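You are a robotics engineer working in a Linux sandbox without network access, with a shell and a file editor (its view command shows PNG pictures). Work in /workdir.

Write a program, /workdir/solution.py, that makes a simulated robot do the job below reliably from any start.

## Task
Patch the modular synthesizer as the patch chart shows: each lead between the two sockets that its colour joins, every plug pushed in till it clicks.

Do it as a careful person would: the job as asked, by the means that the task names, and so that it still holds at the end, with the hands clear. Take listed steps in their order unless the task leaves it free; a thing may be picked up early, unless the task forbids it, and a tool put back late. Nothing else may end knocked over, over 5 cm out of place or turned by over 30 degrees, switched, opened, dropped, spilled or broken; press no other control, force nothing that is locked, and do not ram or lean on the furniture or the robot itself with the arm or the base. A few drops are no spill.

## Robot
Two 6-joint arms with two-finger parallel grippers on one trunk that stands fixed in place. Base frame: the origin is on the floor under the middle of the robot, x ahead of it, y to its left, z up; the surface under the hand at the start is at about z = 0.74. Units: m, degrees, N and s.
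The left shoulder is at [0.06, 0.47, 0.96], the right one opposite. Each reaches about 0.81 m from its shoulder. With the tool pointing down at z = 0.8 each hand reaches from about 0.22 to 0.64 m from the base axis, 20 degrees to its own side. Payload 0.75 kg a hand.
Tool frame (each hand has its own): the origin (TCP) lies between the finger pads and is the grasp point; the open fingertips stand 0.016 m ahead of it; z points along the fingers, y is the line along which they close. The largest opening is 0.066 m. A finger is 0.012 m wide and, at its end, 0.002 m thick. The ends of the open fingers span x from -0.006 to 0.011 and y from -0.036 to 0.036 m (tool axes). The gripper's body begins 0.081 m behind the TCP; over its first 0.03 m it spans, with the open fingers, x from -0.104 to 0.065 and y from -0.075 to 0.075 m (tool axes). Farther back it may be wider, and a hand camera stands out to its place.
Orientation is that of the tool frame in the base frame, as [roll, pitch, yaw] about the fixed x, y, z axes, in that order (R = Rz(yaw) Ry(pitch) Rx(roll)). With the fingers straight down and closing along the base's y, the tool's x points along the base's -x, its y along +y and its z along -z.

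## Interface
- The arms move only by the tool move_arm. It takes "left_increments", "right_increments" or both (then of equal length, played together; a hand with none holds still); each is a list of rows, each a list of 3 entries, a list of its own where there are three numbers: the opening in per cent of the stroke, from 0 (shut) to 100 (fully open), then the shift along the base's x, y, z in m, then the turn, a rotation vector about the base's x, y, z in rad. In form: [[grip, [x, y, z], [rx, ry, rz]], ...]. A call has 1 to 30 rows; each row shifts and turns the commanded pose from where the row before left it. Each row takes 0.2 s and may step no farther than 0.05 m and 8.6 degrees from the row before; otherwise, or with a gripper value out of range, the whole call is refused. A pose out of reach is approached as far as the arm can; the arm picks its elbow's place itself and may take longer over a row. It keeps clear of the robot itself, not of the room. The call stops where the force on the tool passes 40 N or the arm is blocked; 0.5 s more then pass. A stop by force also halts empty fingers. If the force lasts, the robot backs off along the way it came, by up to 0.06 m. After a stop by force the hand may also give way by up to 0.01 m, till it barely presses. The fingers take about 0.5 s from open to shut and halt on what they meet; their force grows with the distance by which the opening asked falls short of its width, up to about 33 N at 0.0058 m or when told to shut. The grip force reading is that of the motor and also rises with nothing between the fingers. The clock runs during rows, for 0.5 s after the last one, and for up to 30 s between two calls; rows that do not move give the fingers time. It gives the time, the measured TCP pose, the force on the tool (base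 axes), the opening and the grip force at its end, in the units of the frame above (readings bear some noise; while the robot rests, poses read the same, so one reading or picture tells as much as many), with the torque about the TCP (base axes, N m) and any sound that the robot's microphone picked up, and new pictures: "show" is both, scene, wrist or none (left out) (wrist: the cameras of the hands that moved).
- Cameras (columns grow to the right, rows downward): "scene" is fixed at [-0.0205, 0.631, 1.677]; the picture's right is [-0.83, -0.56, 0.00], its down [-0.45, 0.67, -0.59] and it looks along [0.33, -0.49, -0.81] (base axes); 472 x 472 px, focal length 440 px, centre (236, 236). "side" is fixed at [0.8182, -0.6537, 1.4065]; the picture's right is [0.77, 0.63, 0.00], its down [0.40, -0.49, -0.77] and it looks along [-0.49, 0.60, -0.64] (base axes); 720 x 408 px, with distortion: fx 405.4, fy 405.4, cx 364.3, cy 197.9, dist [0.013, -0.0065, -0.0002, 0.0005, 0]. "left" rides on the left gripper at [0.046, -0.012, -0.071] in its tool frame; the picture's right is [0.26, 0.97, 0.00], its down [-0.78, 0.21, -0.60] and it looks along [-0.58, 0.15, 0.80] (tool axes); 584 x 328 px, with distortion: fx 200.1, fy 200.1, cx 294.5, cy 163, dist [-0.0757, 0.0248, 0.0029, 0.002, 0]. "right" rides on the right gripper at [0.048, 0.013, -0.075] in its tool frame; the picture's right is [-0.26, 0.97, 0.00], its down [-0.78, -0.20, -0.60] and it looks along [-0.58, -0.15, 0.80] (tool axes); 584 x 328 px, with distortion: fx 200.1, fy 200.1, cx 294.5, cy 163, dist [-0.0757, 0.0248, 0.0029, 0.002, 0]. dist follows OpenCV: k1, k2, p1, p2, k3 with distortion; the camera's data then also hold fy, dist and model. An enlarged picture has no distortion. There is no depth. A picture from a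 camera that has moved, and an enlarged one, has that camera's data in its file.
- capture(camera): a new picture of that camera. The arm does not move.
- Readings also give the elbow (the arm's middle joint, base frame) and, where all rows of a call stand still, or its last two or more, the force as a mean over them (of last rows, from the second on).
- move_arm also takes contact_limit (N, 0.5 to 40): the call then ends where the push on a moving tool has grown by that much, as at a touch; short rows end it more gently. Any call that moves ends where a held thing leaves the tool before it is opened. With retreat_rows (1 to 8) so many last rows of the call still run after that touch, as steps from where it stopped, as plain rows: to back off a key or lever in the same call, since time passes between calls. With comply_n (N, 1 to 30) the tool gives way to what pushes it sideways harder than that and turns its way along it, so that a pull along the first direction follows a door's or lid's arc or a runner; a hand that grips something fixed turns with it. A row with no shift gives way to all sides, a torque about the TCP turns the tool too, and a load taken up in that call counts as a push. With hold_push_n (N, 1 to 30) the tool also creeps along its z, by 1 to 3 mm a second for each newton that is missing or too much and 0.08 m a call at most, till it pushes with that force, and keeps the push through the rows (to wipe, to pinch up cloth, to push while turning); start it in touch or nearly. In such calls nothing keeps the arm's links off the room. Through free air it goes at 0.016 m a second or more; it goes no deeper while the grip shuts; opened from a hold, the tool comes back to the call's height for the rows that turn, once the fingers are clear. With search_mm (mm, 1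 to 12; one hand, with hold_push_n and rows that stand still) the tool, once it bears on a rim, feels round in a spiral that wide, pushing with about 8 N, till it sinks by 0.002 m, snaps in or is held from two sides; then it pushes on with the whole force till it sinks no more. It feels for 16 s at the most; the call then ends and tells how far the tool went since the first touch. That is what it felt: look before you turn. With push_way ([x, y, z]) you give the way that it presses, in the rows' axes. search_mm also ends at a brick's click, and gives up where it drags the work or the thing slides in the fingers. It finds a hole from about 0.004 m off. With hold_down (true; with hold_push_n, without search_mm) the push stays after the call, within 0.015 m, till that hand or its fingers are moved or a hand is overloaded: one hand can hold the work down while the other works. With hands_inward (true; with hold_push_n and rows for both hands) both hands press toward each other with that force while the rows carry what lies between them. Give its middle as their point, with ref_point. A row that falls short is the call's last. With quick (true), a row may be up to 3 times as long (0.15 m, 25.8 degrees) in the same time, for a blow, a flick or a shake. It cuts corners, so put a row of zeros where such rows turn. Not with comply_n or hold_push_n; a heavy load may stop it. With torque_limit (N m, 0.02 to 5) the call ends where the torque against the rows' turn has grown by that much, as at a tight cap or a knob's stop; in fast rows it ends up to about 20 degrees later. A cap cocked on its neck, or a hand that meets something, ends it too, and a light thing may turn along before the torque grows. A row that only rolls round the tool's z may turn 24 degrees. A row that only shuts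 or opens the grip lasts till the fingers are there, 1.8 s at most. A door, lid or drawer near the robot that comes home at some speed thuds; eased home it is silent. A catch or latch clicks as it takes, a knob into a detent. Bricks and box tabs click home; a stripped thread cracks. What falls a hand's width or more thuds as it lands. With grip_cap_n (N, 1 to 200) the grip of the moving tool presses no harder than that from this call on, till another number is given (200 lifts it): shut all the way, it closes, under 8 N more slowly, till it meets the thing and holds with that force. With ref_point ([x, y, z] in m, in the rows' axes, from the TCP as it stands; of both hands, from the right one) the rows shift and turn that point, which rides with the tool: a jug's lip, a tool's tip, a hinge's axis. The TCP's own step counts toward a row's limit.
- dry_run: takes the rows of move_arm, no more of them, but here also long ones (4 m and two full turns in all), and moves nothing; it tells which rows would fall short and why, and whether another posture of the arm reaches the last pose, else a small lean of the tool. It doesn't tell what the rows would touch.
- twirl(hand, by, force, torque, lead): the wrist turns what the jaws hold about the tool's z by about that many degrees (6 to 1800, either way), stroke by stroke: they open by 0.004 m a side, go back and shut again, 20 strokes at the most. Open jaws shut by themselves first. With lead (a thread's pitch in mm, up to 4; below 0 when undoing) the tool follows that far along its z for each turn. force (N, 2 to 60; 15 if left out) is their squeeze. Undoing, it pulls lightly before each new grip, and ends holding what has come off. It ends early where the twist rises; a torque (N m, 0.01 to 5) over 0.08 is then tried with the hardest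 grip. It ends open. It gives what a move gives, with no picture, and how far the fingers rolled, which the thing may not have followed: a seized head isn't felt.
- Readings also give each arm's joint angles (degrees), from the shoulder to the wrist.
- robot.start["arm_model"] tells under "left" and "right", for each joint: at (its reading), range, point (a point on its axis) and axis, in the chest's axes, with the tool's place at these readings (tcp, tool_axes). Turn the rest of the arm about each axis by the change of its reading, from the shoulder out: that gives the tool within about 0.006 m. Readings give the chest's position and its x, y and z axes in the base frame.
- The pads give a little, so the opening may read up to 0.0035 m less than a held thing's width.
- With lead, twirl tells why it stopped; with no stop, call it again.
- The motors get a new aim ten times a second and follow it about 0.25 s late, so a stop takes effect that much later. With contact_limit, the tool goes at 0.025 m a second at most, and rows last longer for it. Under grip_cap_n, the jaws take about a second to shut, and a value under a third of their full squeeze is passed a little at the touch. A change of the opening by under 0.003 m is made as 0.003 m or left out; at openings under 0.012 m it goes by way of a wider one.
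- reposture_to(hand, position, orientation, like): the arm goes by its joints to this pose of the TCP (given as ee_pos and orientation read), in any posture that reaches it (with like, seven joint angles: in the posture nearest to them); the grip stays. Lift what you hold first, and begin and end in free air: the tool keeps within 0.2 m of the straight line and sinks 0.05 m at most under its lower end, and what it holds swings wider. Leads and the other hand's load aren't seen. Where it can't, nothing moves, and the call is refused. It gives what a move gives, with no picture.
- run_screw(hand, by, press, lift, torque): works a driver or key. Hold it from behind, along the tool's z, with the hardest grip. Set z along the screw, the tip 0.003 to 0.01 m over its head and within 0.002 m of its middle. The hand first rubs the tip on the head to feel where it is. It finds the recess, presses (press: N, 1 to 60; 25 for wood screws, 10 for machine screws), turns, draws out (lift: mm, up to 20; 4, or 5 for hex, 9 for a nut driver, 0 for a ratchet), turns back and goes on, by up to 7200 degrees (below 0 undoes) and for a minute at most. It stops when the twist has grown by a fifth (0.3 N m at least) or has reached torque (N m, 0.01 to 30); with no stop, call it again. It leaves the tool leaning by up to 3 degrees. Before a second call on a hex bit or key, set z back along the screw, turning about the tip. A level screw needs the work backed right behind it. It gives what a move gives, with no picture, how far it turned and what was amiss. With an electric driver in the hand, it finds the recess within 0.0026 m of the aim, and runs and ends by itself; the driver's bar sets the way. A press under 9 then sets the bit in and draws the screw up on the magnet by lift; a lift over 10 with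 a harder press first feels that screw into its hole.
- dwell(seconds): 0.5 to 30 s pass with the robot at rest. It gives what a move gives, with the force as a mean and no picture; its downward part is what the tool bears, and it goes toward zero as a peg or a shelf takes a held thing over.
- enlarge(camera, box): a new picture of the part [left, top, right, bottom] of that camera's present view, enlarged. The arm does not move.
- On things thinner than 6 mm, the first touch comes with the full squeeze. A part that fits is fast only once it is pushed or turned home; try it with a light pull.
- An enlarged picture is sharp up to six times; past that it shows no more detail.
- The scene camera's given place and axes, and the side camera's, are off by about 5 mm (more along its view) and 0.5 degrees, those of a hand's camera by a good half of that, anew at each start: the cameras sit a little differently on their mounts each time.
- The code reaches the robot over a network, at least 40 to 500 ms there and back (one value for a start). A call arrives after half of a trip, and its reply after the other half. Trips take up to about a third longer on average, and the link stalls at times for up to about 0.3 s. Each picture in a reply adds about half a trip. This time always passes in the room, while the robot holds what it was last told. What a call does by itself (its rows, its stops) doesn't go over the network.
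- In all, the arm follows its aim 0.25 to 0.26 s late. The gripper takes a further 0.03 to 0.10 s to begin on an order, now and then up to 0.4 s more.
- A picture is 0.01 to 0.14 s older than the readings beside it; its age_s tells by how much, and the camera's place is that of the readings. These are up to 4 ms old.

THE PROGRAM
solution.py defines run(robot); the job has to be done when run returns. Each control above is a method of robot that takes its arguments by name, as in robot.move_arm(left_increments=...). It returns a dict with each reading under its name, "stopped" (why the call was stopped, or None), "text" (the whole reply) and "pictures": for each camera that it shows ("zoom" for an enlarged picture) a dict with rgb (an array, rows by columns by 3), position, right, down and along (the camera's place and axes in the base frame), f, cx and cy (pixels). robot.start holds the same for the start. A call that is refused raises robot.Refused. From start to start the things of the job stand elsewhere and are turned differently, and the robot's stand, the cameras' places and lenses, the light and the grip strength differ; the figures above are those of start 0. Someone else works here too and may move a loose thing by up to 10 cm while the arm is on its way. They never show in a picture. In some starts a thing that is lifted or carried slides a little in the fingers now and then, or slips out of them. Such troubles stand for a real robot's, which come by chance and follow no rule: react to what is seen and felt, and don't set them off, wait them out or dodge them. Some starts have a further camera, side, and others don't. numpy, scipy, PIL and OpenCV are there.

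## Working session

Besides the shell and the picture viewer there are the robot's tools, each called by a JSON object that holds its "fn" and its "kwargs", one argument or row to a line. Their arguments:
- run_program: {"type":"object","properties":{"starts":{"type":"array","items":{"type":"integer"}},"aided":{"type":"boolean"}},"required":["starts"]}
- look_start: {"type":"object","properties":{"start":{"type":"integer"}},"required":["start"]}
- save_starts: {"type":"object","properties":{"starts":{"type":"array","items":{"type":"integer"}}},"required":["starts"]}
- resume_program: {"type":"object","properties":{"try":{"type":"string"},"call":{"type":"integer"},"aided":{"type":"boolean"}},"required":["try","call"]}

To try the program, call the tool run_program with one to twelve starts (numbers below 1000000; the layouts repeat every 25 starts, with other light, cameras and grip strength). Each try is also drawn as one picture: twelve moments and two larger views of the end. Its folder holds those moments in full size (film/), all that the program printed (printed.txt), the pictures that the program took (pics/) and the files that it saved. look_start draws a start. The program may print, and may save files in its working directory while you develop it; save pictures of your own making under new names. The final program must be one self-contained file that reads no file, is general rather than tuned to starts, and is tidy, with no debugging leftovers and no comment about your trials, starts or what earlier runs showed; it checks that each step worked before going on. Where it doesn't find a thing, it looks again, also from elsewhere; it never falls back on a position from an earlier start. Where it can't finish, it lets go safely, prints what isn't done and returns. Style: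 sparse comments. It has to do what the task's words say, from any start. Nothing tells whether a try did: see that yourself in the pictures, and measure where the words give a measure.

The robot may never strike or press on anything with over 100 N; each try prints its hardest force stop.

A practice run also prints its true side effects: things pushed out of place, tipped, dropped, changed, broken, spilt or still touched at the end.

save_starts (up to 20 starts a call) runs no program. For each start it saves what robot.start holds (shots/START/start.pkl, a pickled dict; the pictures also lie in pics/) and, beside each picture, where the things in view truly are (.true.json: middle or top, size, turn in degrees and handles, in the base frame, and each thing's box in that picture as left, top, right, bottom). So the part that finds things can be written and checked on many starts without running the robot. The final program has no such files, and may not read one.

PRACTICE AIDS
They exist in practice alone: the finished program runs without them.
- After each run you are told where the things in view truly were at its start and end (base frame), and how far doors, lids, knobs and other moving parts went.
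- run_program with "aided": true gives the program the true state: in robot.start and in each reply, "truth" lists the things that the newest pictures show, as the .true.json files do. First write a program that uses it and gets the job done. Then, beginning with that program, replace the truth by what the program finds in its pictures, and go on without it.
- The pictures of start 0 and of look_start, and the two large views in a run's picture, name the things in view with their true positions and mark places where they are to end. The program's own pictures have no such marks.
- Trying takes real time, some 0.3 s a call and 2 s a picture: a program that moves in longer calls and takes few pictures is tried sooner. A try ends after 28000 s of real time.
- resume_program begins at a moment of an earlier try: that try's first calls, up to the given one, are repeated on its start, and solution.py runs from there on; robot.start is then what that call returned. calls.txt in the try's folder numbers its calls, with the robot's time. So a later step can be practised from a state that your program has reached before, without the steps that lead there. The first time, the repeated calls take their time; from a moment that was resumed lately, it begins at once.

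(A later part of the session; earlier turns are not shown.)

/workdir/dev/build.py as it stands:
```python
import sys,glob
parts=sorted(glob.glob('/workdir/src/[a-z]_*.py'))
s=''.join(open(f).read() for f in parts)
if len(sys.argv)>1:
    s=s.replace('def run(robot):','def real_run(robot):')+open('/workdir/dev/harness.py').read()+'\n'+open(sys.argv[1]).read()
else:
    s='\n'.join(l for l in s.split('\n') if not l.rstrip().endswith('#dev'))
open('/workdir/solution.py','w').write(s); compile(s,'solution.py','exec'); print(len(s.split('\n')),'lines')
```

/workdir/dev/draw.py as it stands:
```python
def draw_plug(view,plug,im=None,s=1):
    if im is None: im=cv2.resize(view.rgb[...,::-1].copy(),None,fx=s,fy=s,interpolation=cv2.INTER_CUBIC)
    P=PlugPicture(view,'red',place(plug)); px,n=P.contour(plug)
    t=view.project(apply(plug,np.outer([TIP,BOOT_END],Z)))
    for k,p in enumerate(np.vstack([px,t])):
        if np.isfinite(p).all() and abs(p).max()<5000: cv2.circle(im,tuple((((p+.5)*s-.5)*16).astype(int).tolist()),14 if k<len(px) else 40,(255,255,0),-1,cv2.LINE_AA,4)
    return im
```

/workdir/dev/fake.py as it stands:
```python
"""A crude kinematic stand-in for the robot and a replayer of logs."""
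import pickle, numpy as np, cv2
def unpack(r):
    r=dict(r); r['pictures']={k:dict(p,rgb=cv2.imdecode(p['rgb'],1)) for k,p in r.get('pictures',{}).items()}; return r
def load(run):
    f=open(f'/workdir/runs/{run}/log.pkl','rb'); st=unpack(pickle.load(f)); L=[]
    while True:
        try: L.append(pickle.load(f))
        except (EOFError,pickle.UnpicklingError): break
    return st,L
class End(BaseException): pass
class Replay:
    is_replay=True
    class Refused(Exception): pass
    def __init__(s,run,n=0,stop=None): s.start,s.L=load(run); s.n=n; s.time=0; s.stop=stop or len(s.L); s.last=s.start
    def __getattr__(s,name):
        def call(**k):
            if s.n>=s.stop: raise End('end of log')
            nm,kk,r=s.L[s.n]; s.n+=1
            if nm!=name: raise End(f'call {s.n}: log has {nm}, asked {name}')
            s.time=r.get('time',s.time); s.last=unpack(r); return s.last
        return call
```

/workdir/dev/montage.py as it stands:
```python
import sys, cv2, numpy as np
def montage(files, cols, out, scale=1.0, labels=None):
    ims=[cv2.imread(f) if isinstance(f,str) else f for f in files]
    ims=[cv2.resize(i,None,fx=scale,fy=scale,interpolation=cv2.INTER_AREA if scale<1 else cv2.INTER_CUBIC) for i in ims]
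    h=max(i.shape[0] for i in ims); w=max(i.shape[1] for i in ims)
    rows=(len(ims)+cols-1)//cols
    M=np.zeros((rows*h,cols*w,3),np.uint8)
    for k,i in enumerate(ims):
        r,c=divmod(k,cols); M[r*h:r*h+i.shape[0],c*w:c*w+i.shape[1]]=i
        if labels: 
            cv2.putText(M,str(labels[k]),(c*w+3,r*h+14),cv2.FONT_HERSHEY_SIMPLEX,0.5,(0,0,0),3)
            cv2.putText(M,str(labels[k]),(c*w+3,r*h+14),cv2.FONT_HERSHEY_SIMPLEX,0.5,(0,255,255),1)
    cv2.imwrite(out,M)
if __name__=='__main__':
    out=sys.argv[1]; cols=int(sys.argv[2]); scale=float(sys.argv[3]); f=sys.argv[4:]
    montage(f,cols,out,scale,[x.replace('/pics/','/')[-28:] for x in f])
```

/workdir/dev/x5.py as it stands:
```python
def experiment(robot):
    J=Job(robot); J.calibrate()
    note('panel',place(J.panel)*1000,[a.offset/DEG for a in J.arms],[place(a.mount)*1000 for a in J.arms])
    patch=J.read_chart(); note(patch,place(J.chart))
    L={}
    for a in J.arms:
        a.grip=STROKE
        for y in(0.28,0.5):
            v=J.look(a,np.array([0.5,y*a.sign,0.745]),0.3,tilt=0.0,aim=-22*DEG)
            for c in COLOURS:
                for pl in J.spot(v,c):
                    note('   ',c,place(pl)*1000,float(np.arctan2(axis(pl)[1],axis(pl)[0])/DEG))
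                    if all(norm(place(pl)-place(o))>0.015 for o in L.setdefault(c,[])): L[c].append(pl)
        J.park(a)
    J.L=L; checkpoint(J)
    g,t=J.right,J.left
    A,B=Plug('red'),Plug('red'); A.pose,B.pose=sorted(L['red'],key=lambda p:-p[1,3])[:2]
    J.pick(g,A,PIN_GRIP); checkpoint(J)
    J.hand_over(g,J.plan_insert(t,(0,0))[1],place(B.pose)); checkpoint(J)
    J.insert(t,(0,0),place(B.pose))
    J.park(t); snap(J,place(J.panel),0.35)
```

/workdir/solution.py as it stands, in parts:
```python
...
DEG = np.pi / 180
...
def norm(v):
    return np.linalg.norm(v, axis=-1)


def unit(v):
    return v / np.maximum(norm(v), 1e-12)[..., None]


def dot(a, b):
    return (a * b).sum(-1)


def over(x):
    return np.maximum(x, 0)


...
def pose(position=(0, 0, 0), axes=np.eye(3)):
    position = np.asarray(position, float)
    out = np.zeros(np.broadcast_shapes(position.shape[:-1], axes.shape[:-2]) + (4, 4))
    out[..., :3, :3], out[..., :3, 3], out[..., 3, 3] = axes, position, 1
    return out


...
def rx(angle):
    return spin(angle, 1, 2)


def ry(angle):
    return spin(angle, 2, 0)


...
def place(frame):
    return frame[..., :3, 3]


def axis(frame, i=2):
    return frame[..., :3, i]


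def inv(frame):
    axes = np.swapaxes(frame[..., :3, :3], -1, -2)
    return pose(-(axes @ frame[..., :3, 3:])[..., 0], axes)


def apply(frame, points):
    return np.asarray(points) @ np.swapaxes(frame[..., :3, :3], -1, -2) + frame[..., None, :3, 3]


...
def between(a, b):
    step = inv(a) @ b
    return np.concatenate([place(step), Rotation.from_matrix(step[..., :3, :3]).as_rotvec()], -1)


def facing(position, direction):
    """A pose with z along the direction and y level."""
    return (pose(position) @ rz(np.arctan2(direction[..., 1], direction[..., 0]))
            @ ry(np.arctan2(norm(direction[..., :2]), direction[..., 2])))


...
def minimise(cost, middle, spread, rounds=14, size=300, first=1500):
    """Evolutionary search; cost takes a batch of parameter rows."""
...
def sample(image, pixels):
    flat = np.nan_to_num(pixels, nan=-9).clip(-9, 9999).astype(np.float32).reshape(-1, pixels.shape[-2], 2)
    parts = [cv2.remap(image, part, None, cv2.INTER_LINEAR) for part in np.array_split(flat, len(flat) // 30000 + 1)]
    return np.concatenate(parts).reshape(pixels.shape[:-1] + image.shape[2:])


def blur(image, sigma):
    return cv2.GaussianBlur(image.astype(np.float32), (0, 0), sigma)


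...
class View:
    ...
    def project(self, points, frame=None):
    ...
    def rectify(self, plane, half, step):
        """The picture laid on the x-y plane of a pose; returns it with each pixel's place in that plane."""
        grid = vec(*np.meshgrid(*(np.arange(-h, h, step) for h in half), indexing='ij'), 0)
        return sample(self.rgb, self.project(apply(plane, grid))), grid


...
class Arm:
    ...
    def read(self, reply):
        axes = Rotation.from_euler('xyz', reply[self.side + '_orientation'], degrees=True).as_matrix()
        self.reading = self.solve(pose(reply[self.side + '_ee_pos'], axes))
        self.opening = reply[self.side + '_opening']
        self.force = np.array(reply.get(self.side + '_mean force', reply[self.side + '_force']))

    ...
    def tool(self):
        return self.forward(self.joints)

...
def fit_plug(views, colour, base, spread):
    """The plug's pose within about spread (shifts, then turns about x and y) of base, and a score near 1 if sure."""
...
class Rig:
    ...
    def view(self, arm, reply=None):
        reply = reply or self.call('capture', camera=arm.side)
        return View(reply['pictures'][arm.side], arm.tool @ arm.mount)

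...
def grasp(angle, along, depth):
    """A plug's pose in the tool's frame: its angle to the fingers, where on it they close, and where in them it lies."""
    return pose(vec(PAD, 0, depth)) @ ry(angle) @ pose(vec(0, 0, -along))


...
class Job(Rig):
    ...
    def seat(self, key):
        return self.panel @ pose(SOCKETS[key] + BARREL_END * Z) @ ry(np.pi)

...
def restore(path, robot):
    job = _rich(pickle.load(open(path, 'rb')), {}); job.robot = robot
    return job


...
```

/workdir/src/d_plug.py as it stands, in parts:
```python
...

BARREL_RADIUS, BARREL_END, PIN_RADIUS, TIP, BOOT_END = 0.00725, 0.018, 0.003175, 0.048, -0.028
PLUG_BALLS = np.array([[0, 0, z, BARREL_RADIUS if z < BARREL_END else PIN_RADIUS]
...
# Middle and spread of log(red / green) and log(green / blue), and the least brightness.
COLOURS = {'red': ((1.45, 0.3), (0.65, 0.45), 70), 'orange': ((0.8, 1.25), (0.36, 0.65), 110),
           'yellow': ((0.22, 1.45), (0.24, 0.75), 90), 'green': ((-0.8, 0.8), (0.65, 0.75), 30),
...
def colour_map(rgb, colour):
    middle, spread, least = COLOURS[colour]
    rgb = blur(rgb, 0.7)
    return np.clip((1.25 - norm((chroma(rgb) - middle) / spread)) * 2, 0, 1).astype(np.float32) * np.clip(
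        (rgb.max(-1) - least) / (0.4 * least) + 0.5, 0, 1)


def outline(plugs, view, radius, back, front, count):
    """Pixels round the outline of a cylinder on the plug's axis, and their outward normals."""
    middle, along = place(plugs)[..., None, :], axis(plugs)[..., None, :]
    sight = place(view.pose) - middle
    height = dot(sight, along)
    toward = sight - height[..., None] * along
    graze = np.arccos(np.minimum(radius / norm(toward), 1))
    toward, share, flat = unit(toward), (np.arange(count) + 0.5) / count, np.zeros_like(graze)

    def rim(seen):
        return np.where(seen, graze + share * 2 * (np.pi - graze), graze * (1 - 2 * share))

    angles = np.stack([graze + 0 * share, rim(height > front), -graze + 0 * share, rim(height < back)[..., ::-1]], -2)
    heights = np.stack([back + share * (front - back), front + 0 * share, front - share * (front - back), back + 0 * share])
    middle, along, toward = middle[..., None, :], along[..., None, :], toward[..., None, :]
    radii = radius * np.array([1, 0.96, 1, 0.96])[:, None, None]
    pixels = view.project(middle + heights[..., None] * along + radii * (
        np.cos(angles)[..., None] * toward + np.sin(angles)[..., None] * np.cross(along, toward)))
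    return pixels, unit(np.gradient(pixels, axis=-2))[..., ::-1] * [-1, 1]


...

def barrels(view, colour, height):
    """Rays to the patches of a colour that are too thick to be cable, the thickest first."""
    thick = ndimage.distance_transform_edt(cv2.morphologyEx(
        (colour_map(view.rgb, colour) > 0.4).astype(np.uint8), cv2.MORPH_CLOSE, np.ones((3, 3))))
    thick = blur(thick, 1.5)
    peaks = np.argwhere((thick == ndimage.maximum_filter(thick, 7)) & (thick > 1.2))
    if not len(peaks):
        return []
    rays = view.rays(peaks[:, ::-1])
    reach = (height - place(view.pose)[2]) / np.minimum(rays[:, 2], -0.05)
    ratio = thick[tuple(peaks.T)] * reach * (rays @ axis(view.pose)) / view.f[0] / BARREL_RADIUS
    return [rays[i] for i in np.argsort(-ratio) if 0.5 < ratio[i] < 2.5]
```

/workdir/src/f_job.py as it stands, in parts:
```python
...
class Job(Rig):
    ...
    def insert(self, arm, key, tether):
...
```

```bash
cd /workdir; cat > dev/pics.py <<'E'
"""python3 dev/pics.py run first last [cols scale] : montage of the pictures of those calls"""
import sys; sys.path.insert(0,'/workdir/dev')
from fake import *; from montage import montage
st,L=load(sys.argv[1]); sel=[]
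for part in sys.argv[2].split(','):
    a,_,b=part.partition('-'); sel+=range(int(a),int(b or a)+1)
ims=[];lab=[]
for i in sel:
    if i>len(L): break
    n,k,r=L[i-1]
    for c,p in unpack(r)['pictures'].items():
        im=p['rgb'][...,::-1].copy()
        if im.shape[0]>330: im=cv2.resize(im,None,fx=328/im.shape[0],fy=328/im.shape[0],interpolation=cv2.INTER_AREA)
        ims.append(im[:,:584]); lab.append(f"{i} {k.get('camera',c)}")
montage(ims,int(sys.argv[3]) if len(sys.argv)>3 else 3,'/workdir/view/m1.png',float(sys.argv[4]) if len(sys.argv)>4 else 0.8,lab)
E
python3 dev/pics.py 007_start11 33-76 4 0.72
```

```text
(no output)
```

View /workdir/view/m1.png

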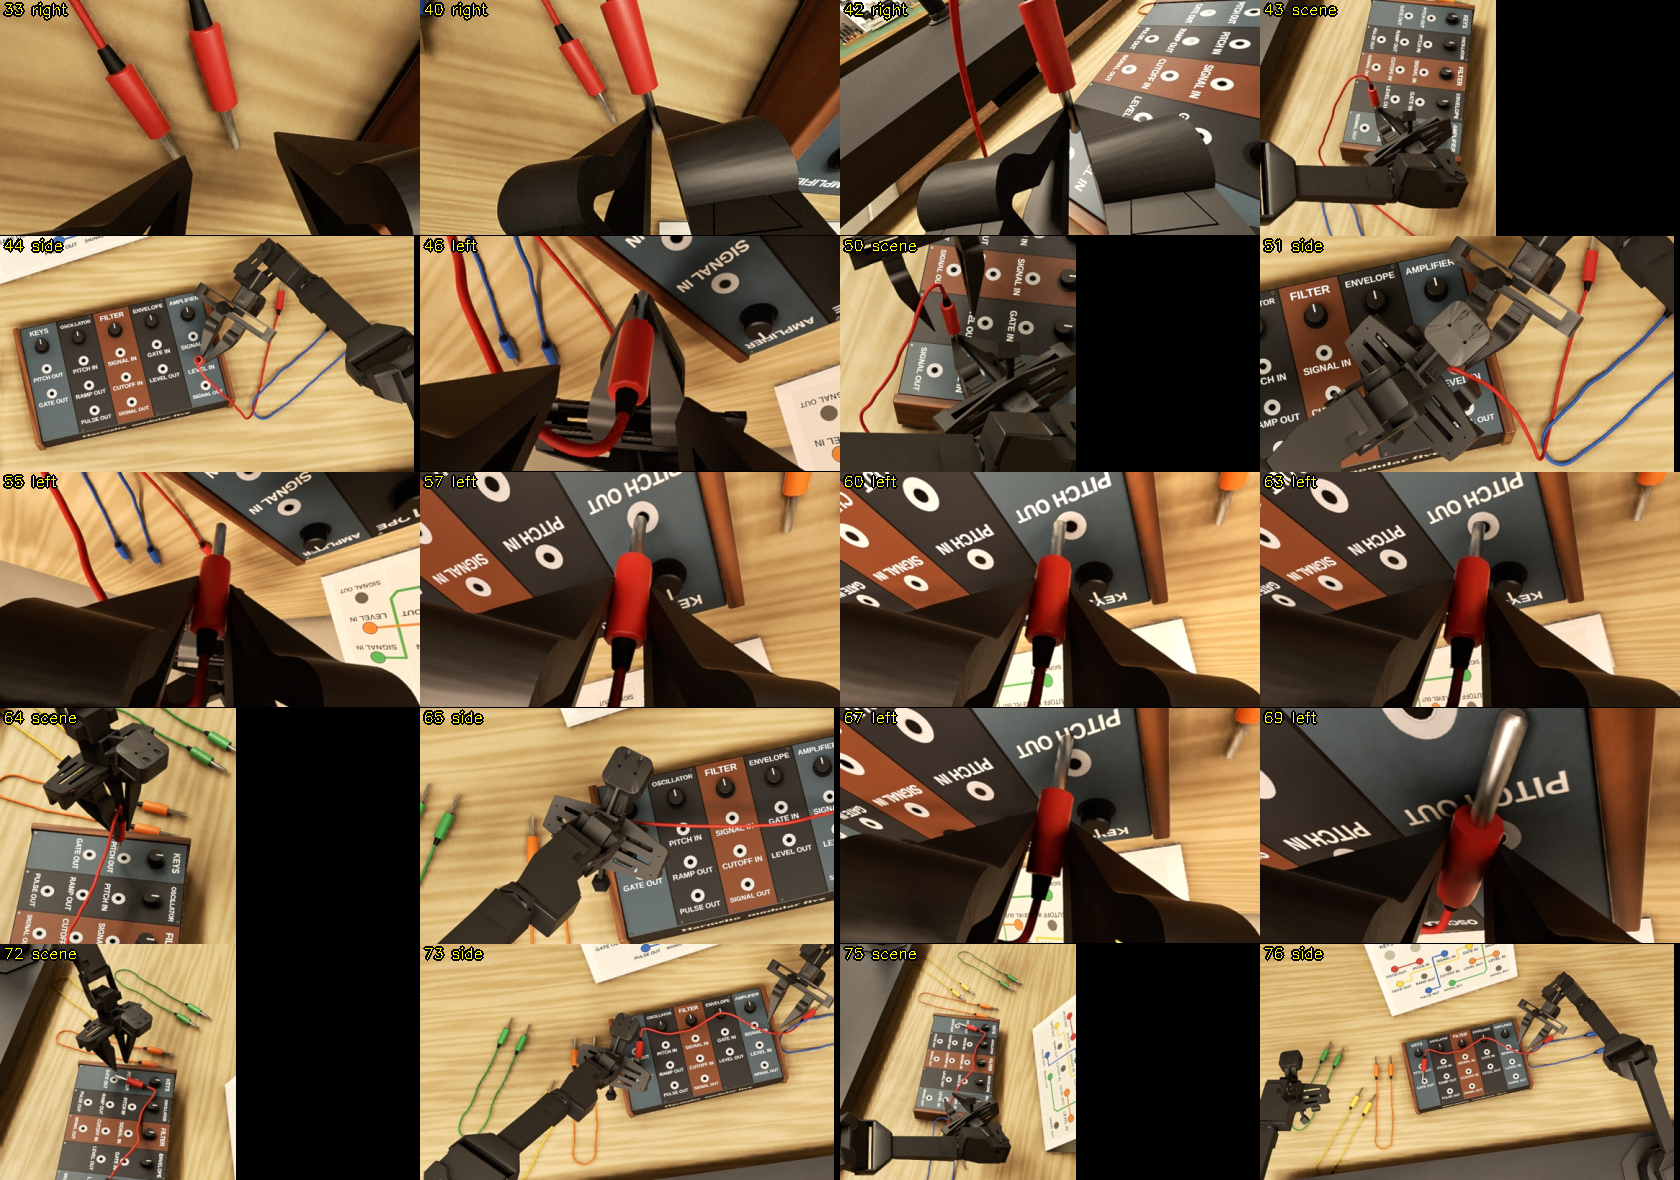

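```bash
cd /workdir; cat > dev/t2.py <<'E'
import sys,pickle,time; sys.path.insert(0,'/workdir/dev')
exec(open('/workdir/solution.py').read()); exec(open('/workdir/dev/draw.py').read())
from montage import montage; from fake import *
st,L=pickle.load(open(f'/workdir/runs/005_start11/log.pkl','rb'))
a=Arm(st,'right'); a.offset=np.array([-0.62,0.23,0.1,1,0.31,3.95])*DEG; a.mount=a.given_mount.copy(); a.mount[:3,3]=[.04701,.01186,-.07734]
ims=[]
for n,k,r,cmd in L[15:]:
    if 'left_ee_pos' in r: a.read(r)
    for nm,p in r['pictures'].items():
        if nm!='zoom': continue
        v=View(p,a.tool@a.mount)
        pl,s=fit_plug([v],'red',facing([.4988,-.2593,.745],np.array([.886,.463,0])),[0.001,0.005,0.005,0.1,0.002])
        d=axis(pl); nn=unit(np.cross(d,place(v.pose)-place(pl))); print(s,np.degrees(np.arccos(d@unit(place(v.pose)-place(pl)))))
        fr=pose(place(pl)+0.01*d,np.stack([nn,d,np.cross(nn,d)],1)); im,g=v.rectify(fr,(0.011,0.044),0.00005); im=im[...,::-1].copy()
        for z in range(-30,54,2): cv2.line(im,(int((z+34)*20),0),(int((z+34)*20),20 if z%10 else 440),(255,255,0),1)
        for y in range(-10,11): cv2.line(im,(0,(y+11)*20),(20 if y%5 else 60,(y+11)*20),(255,255,0),1)
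        ims.append(im)
montage(ims,1,'/workdir/view/m1.png')
st,L=load('007_start11'); montage([cv2.resize(unpack(L[i-1][2])['pictures']['zoom']['rgb'][:,200:400,::-1],None,fx=2.2,fy=2.2,interpolation=cv2.INTER_CUBIC) for i in(46,55,57,63)],4,'/workdir/view/m2.png')
E
python3 dev/t2.py
```

```text
1.0484897062182426 97.28544289135601
1.0365026727318765 82.52676132868204
1.1162963032722473 115.72540185016153
```

View /workdir/view/m1.png

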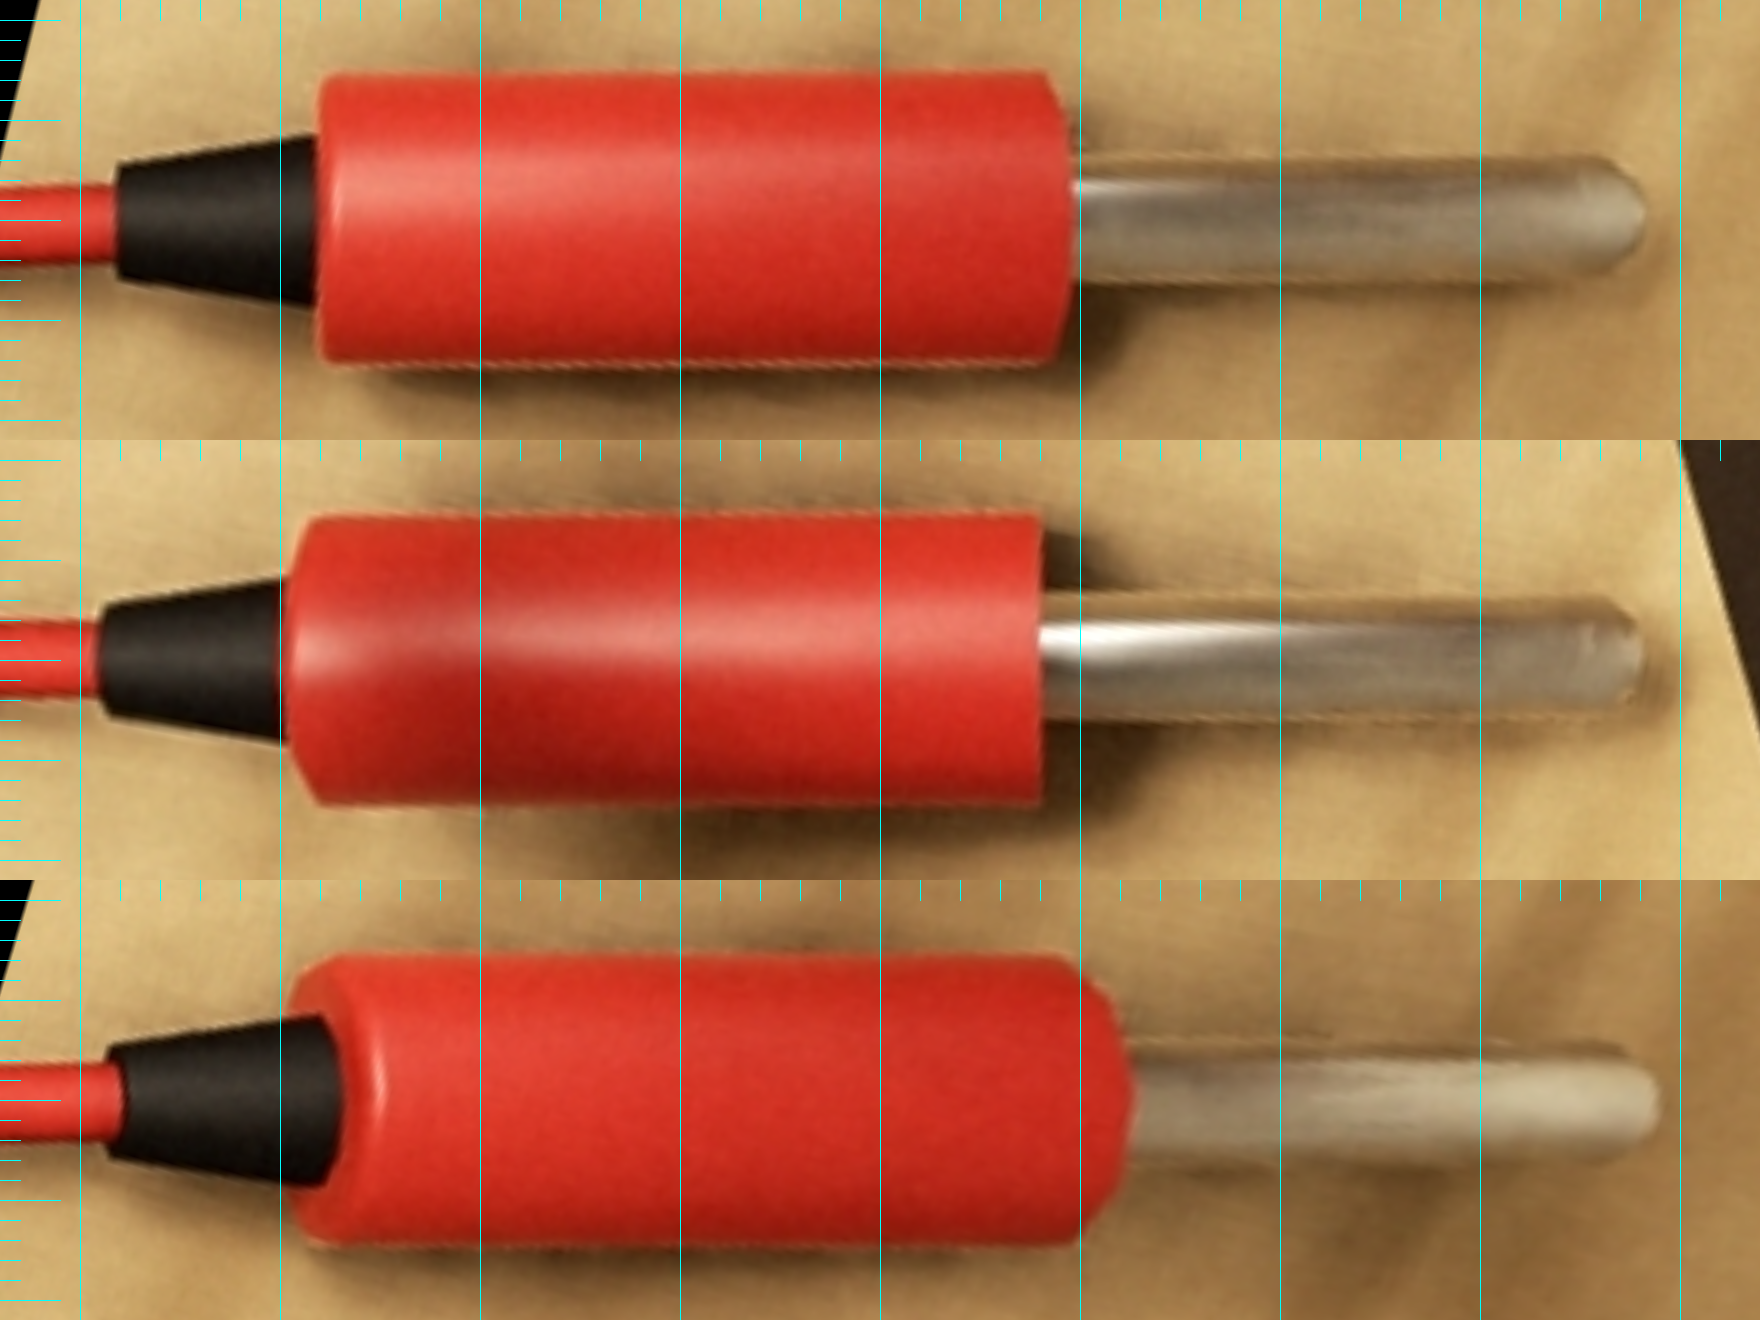

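View /workdir/view/m2.png

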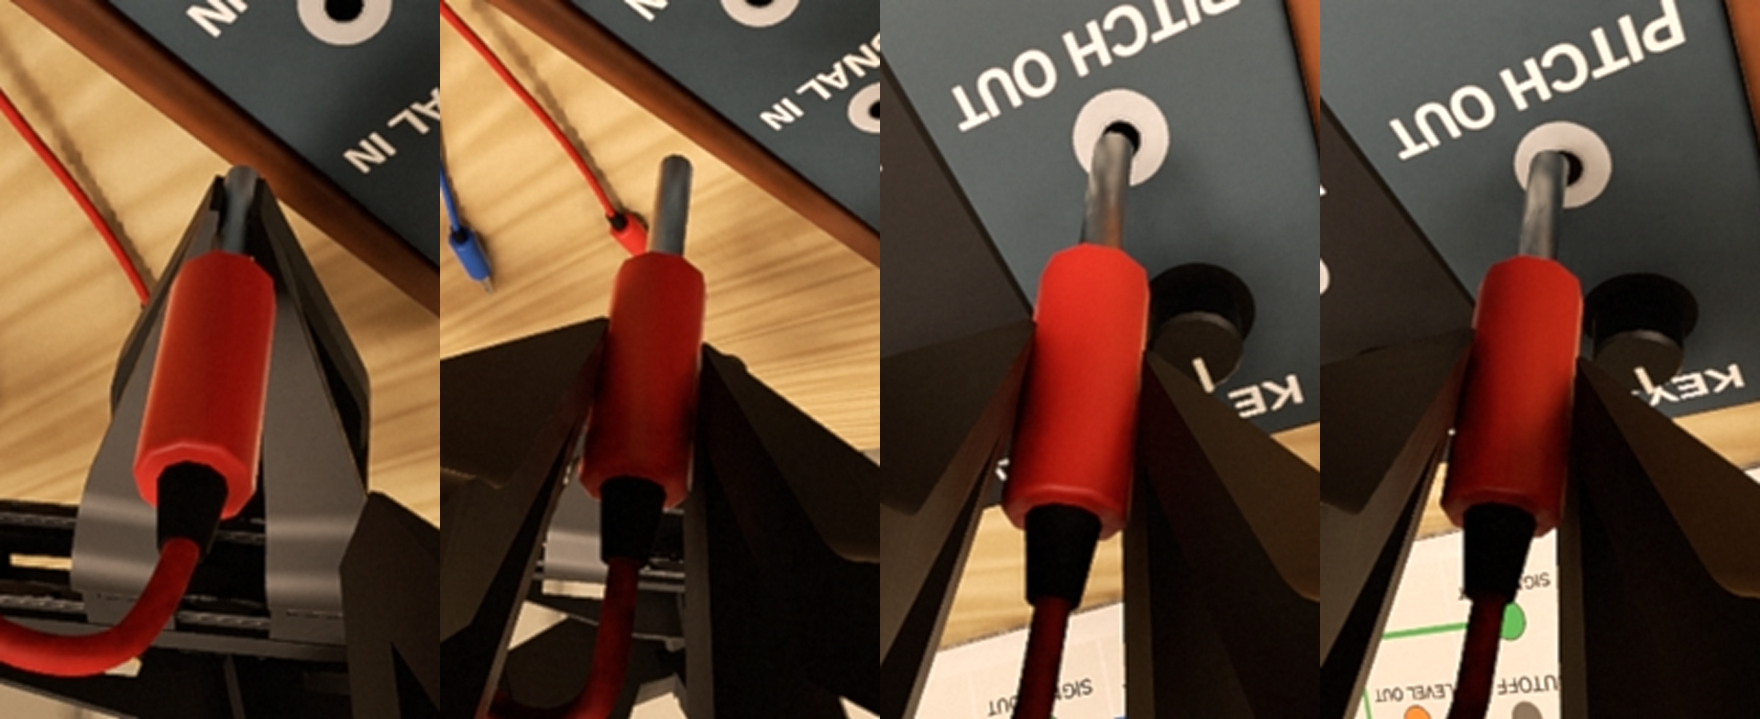

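```bash
cd /workdir/src; python3 - <<'E'
p='d_plug.py'; s=open(p).read()
a=s.index("def outline("); b=s.index("def barrels(")
new='''def outline(plugs, view, count, girth=1.0, pin_girth=None):
    """Pixels along the barrel's outline in four runs, then, with pin_girth, five runs for pin and boot; and their normals."""
    middle, along = place(plugs)[..., None, :], axis(plugs)[..., None, :]
    sight = place(view.pose) - middle
    height = dot(sight, along)
    toward = sight - height[..., None] * along
    distance, toward, share = norm(toward), unit(toward), (np.arange(count) + 0.5) / count
    side = np.cross(along, toward)

    def run(z, radius, angle):
        z, radius, angle = (part[..., None] for part in np.broadcast_arrays(z, radius, angle, share)[:3])
        return middle + z * along + radius * (np.cos(angle) * toward + np.sin(angle) * side)

    def graze(radius):
        return np.arccos(np.minimum(radius / distance, 1))

    def flanks(back, front, thin, thick):
        return [run(back + t * (front - back), thin + t * (thick - thin), sign * graze(thick))
                for t, sign in ((share, 1), (1 - share, -1))]

    def rim(z, radius, seen, t):
        return run(z, radius, np.where(seen, graze(radius) + t * 2 * (np.pi - graze(radius)), graze(radius) * (1 - 2 * t)))

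    radius = 0.0071 * girth
    runs = flanks(-0.017, 0.0175, radius, radius) + [rim(BARREL_END, radius, height > BARREL_END, share),
                                                     rim(-0.0181, 0.93 * radius, height < -BARREL_END, 1 - share)]
    if pin_girth:
        radius, ball = 0.0031 * pin_girth, middle + (TIP - PIN_RADIUS) * along
        ahead = unit(np.cross(side, unit(place(view.pose) - ball)))
        turn = (share[:, None] - 0.5) * 2.4
        runs += flanks(0.026, 0.044, radius, radius) + flanks(-0.027, -0.021, 0.003, 0.0039)
        runs += [ball - 0.003 * (np.cos(turn) * ahead + np.sin(turn) * side)]
    pixels = view.project(np.stack(runs, -3))
    return pixels, unit(np.gradient(pixels, axis=-2))[..., ::-1] * [-1, 1]


def vary(base, values, pivot=0.0):
    return base @ pose(values[..., :3] + pivot * Z) @ rx(values[..., 3]) @ ry(values[..., 4]) @ pose(-pivot * Z)


class PlugPicture:
    """Judges how well poses of a plug of one colour agree with a picture."""

    def __init__(self, view, colour, near):
        self.view = view
        self.radius = view.f[0] * BARREL_RADIUS / max((inv(view.pose) @ np.r_[near, 1])[2], 0.03)
        self.colour = colour_map(view.rgb, colour)
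        self.soft = blur(self.colour, max(0.2 * self.radius, 0.5))
        self.light = blur(view.rgb.max(2), max(0.08 * self.radius, 0.5))
        self.smooth = 16 * np.sqrt(blur(view.rgb, 0.8) + 6)

    def agreement(self, plugs):
        pixels, normals = outline(plugs, self.view, 6)
        reach = max(0.3 * self.radius, 1.2) * normals
        contrast = (sample(self.soft, pixels - reach) - sample(self.soft, pixels + reach)).mean(-1) @ [0.3, 0.3, 0.2, 0.2]
        spots = self.view.project(apply(plugs, np.outer([-0.011, 0, 0.011, -0.032, -0.036, 0.032, 0.036, -0.025, 0.025], Z)))
        colour, light = sample(self.colour, spots), np.log(sample(self.light, spots) + 20)
        tail = colour[..., 3:5].mean(-1) - colour[..., 5:7].mean(-1) + np.clip(light[..., 8] - light[..., 7], -1, 1)
        return contrast + 0.2 * colour[..., :3].mean(-1) + 0.1 * tail

    def contour(self, plug, girths=(0, 0)):
        return map(np.nan_to_num, outline(plug, self.view, 12, 1 + girths[0], 1 + girths[1]))

    def edges(self, plug, girths, width):
        """The edges nearest to the outline, with their normals and weights."""
        pixels, normals = self.contour(plug, girths)
        across = np.linspace(-1, 1, 41) * max(width * self.radius, 2.5)
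        line = pixels[..., None, :] + across[:, None] * normals[..., None, :]
        slope = norm(np.gradient(sample(self.smooth, line), across, axis=2))
        peak = (slope * np.exp(-1.5 * (across / across[-1]) ** 2)).argmax(2)[..., None]
        top = np.take_along_axis(slope, peak, 2)
        share = over(slope - 0.5 * top) * (abs(across - across[peak]) < 2.5) + 1e-9
        colour = sample(self.colour, line)
        weight = np.clip(top[..., 0] / 5 - 0.4, 0, 1) * ((line > 2) & (line < self.view.size - 3)).all((2, 3))
        weight[:4] *= np.clip(2 * (colour[:4, :, :8].mean(2) - colour[:4, :, -4:].mean(2)), 0, 1)
        weight[4:] *= 1 - colour[4:].max(2)
        return (pixels + normals * (share @ across / share.sum(2))[..., None], normals,
                weight * np.array([1, 1, 0.5, 0.4, 0.7, 0.7, 0.5, 0.5, 0.6])[:, None])


def fit_plug(views, colour, base, spread, pivot=0.0):
    """The plug's pose within about spread (shifts, then turns about x and y) of base, and a score near 1 if sure."""
    pictures = [PlugPicture(view, colour, place(base)) for view in views]
    spread = np.array(spread, float)

    def cost(values):
        plugs = vary(base, values, pivot)
        return 0.04 * ((values / spread) ** 2).sum(-1) - np.mean([p.agreement(plugs) for p in pictures], 0)

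    # The barrel is faceted, so its width as seen is an unknown of each picture.
    values = np.r_[minimise(cost, np.zeros(5), spread, rounds=16)[0], np.zeros(2 * len(views))]
    doubt = np.r_[spread / 2, np.full(2 * len(views), 0.03)]
    for width in (0.5, 0.35, 0.2, 0.15):
        edges = [p.edges(vary(base, values, pivot), g, width) for p, g in zip(pictures, values[5:].reshape(-1, 2))]

        def misfit(x):
            out = [x / doubt]
            for p, girths, (found, normals, weight) in zip(pictures, x[5:].reshape(-1, 2), edges):
                gaps = dot(next(p.contour(vary(base, x, pivot), girths)) - found, normals) / (0.3 + 0.06 * width * p.radius)
                out.append((weight * np.sign(gaps) * np.sqrt(np.log1p(gaps ** 2))).ravel())
            return np.concatenate(out)

        values = least_squares(misfit, values, x_scale=np.minimum(doubt, 0.05), max_nfev=12).x
    plug = vary(base, values, pivot)
    return plug, float(min(p.agreement(plug) for p in pictures))


'''
s=s[:a]+new+s[b:]
s=s.replace("BARREL_RADIUS, BARREL_END, PIN_RADIUS, TIP, BOOT_END = 0.00725, 0.018, 0.003175, 0.048, -0.028","BARREL_RADIUS, BARREL_END, PIN_RADIUS, TIP, BOOT_END = 0.00725, 0.018, 0.003175, 0.048, -0.0285")
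s=s.replace("'red': ((1.45, 0.3), (0.65, 0.45), 70)","'red': ((1.4, 0.25), (0.8, 0.45), 40)")
open(p,'w').write(s)
E
cd ..; cat > dev/draw.py <<'E'
def draw_plug(view,plug,im=None,s=1,col=(255,255,0)):
    if im is None: im=cv2.resize(view.rgb[...,::-1].copy(),None,fx=s,fy=s,interpolation=cv2.INTER_CUBIC)
    px,n=outline(plug,view,12,1,1); px=px.reshape(-1,2); n=n.reshape(-1,2)
    for k,p in enumerate(px):
        if np.isfinite(p).all() and abs(p).max()<5000:
            f=lambda p: tuple((((p+.5)*s-.5)*16).astype(int).tolist())
            cv2.circle(im,f(p),14,col,-1,cv2.LINE_AA,4)
            if k%12==6: cv2.line(im,f(p),f(p+6*n[k]),col,1,cv2.LINE_AA,4)
    return im
E
python3 dev/build.py dev/x5.py; cat > dev/t2.py <<'E'
import sys,pickle,time,os; sys.path.insert(0,'/workdir/dev')
exec(open('/workdir/solution.py').read()); exec(open('/workdir/dev/draw.py').read())
from montage import montage; from fake import *
st,L=load('007_start11'); J=restore('/workdir/runs/007_start11/state_40.pkl',None); g,t=J.right,J.left
def V(i,a):
    for n,k,r in L[:i]:
        if 'left_ee_pos' in r:
            for b in J.arms: b.read(r)
    return View(unpack(L[i-1][2])['pictures']['zoom'],a.tool@a.mount)
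def desc(h): return place(h)*1000, round(np.arctan2(h[0,2],h[2,2])/DEG,1), round(h[1,2]/DEG,1),'tip',(h@[0,0,TIP,1])[:3]*1000
ims=[]
def show(v,p): ims.append(draw_plug(v,p,None,2)[:,370:830])
for i in(40,42):
    v=V(i,g); p,s=fit_plug([v],'red',g.tool@grasp(-87.4*DEG,0.0351,0.012),[0.002,0.0015,0.008,0.04,0.2],0.035); print(i,desc(inv(g.tool)@p),s); show(v,p); hg=inv(g.tool)@p
v=V(46,t); p0=g.tool@hg; p,s=fit_plug([v],'red',p0,[0.003,0.003,0.003,0.04,0.04]); print(between(p0,p)[:3]*1000,between(p0,p)[3:]/DEG,s); show(v,p)
V(51,t); h=inv(t.tool)@p; print('chain',desc(inv(t.tool)@g.tool@hg)); print('seen',desc(h))
base=pose(place(h)*[1,0,1])@ry(np.arctan2(h[0,2],h[2,2]))
for i in(55,57,60,63,67):
    v=V(i,t); t0=time.time(); p,s=fit_plug([v],'red',t.tool@base,[0.002,0.0015,0.006,0.04,0.2],0.008); print(i,desc(inv(t.tool)@p),s,time.time()-t0,(inv(J.seat((0,0)))@p@[0,0,TIP,1])[:3]*1000); show(v,p)
montage(ims,4,'/workdir/view/m1.png')
E
python3 dev/t2.py
```

```text
1151 lines
40 (array([39.2 , -0.12, 10.44]), np.float64(-87.6), np.float64(0.0), 'tip', array([-8.76, -0.1 , 12.43])) 1.0679330363869668
42 (array([39.68, -0.09,  9.5 ]), np.float64(-87.7), np.float64(-0.0), 'tip', array([-8.28, -0.12, 11.46])) 1.037125752866268
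[ 0.73  1.47 -0.63] [-0.32  0.8  -0.  ] 1.0909958094358445
chain (array([ 2.61, -2.03, 11.39]), np.float64(25.2), np.float64(-0.6), 'tip', array([23.07, -2.53, 54.81]))
seen (array([ 3.17, -1.09, 10.62]), np.float64(26.1), np.float64(-0.5), 'tip', array([24.28, -1.5 , 53.73]))
55 (array([3.55, 0.34, 9.23]), np.float64(26.0), np.float64(-1.2), 'tip', array([24.56, -0.69, 52.38])) 1.0233144611120224 0.2504613399505615 [  63.53 -262.52  -32.27]
57 (array([3.47, 0.35, 9.25]), np.float64(26.7), np.float64(-1.2), 'tip', array([25.04, -0.67, 52.11])) 1.0789861619472503 0.2627251148223877 [ 7.34  4.42 -0.62]
60 (array([3.31, 0.49, 9.76]), np.float64(26.4), np.float64(-0.8), 'tip', array([24.62, -0.19, 52.77])) 1.0857505083084107 0.23926520347595215 [9.64 0.16 8.34]
63 (array([3.35, 0.47, 9.4 ]), np.float64(26.7), np.float64(-0.7), 'tip', array([24.9 , -0.14, 52.29])) 1.0584174156188966 0.2595086097717285 [ 6.97  3.07 10.9 ]
67 (array([3.46, 0.41, 9.68]), np.float64(32.2), np.float64(0.7), 'tip', array([29.05,  1.02, 50.29])) 0.9239498570561409 0.2533080577850342 [ 5.49 -2.45 22.31]
```

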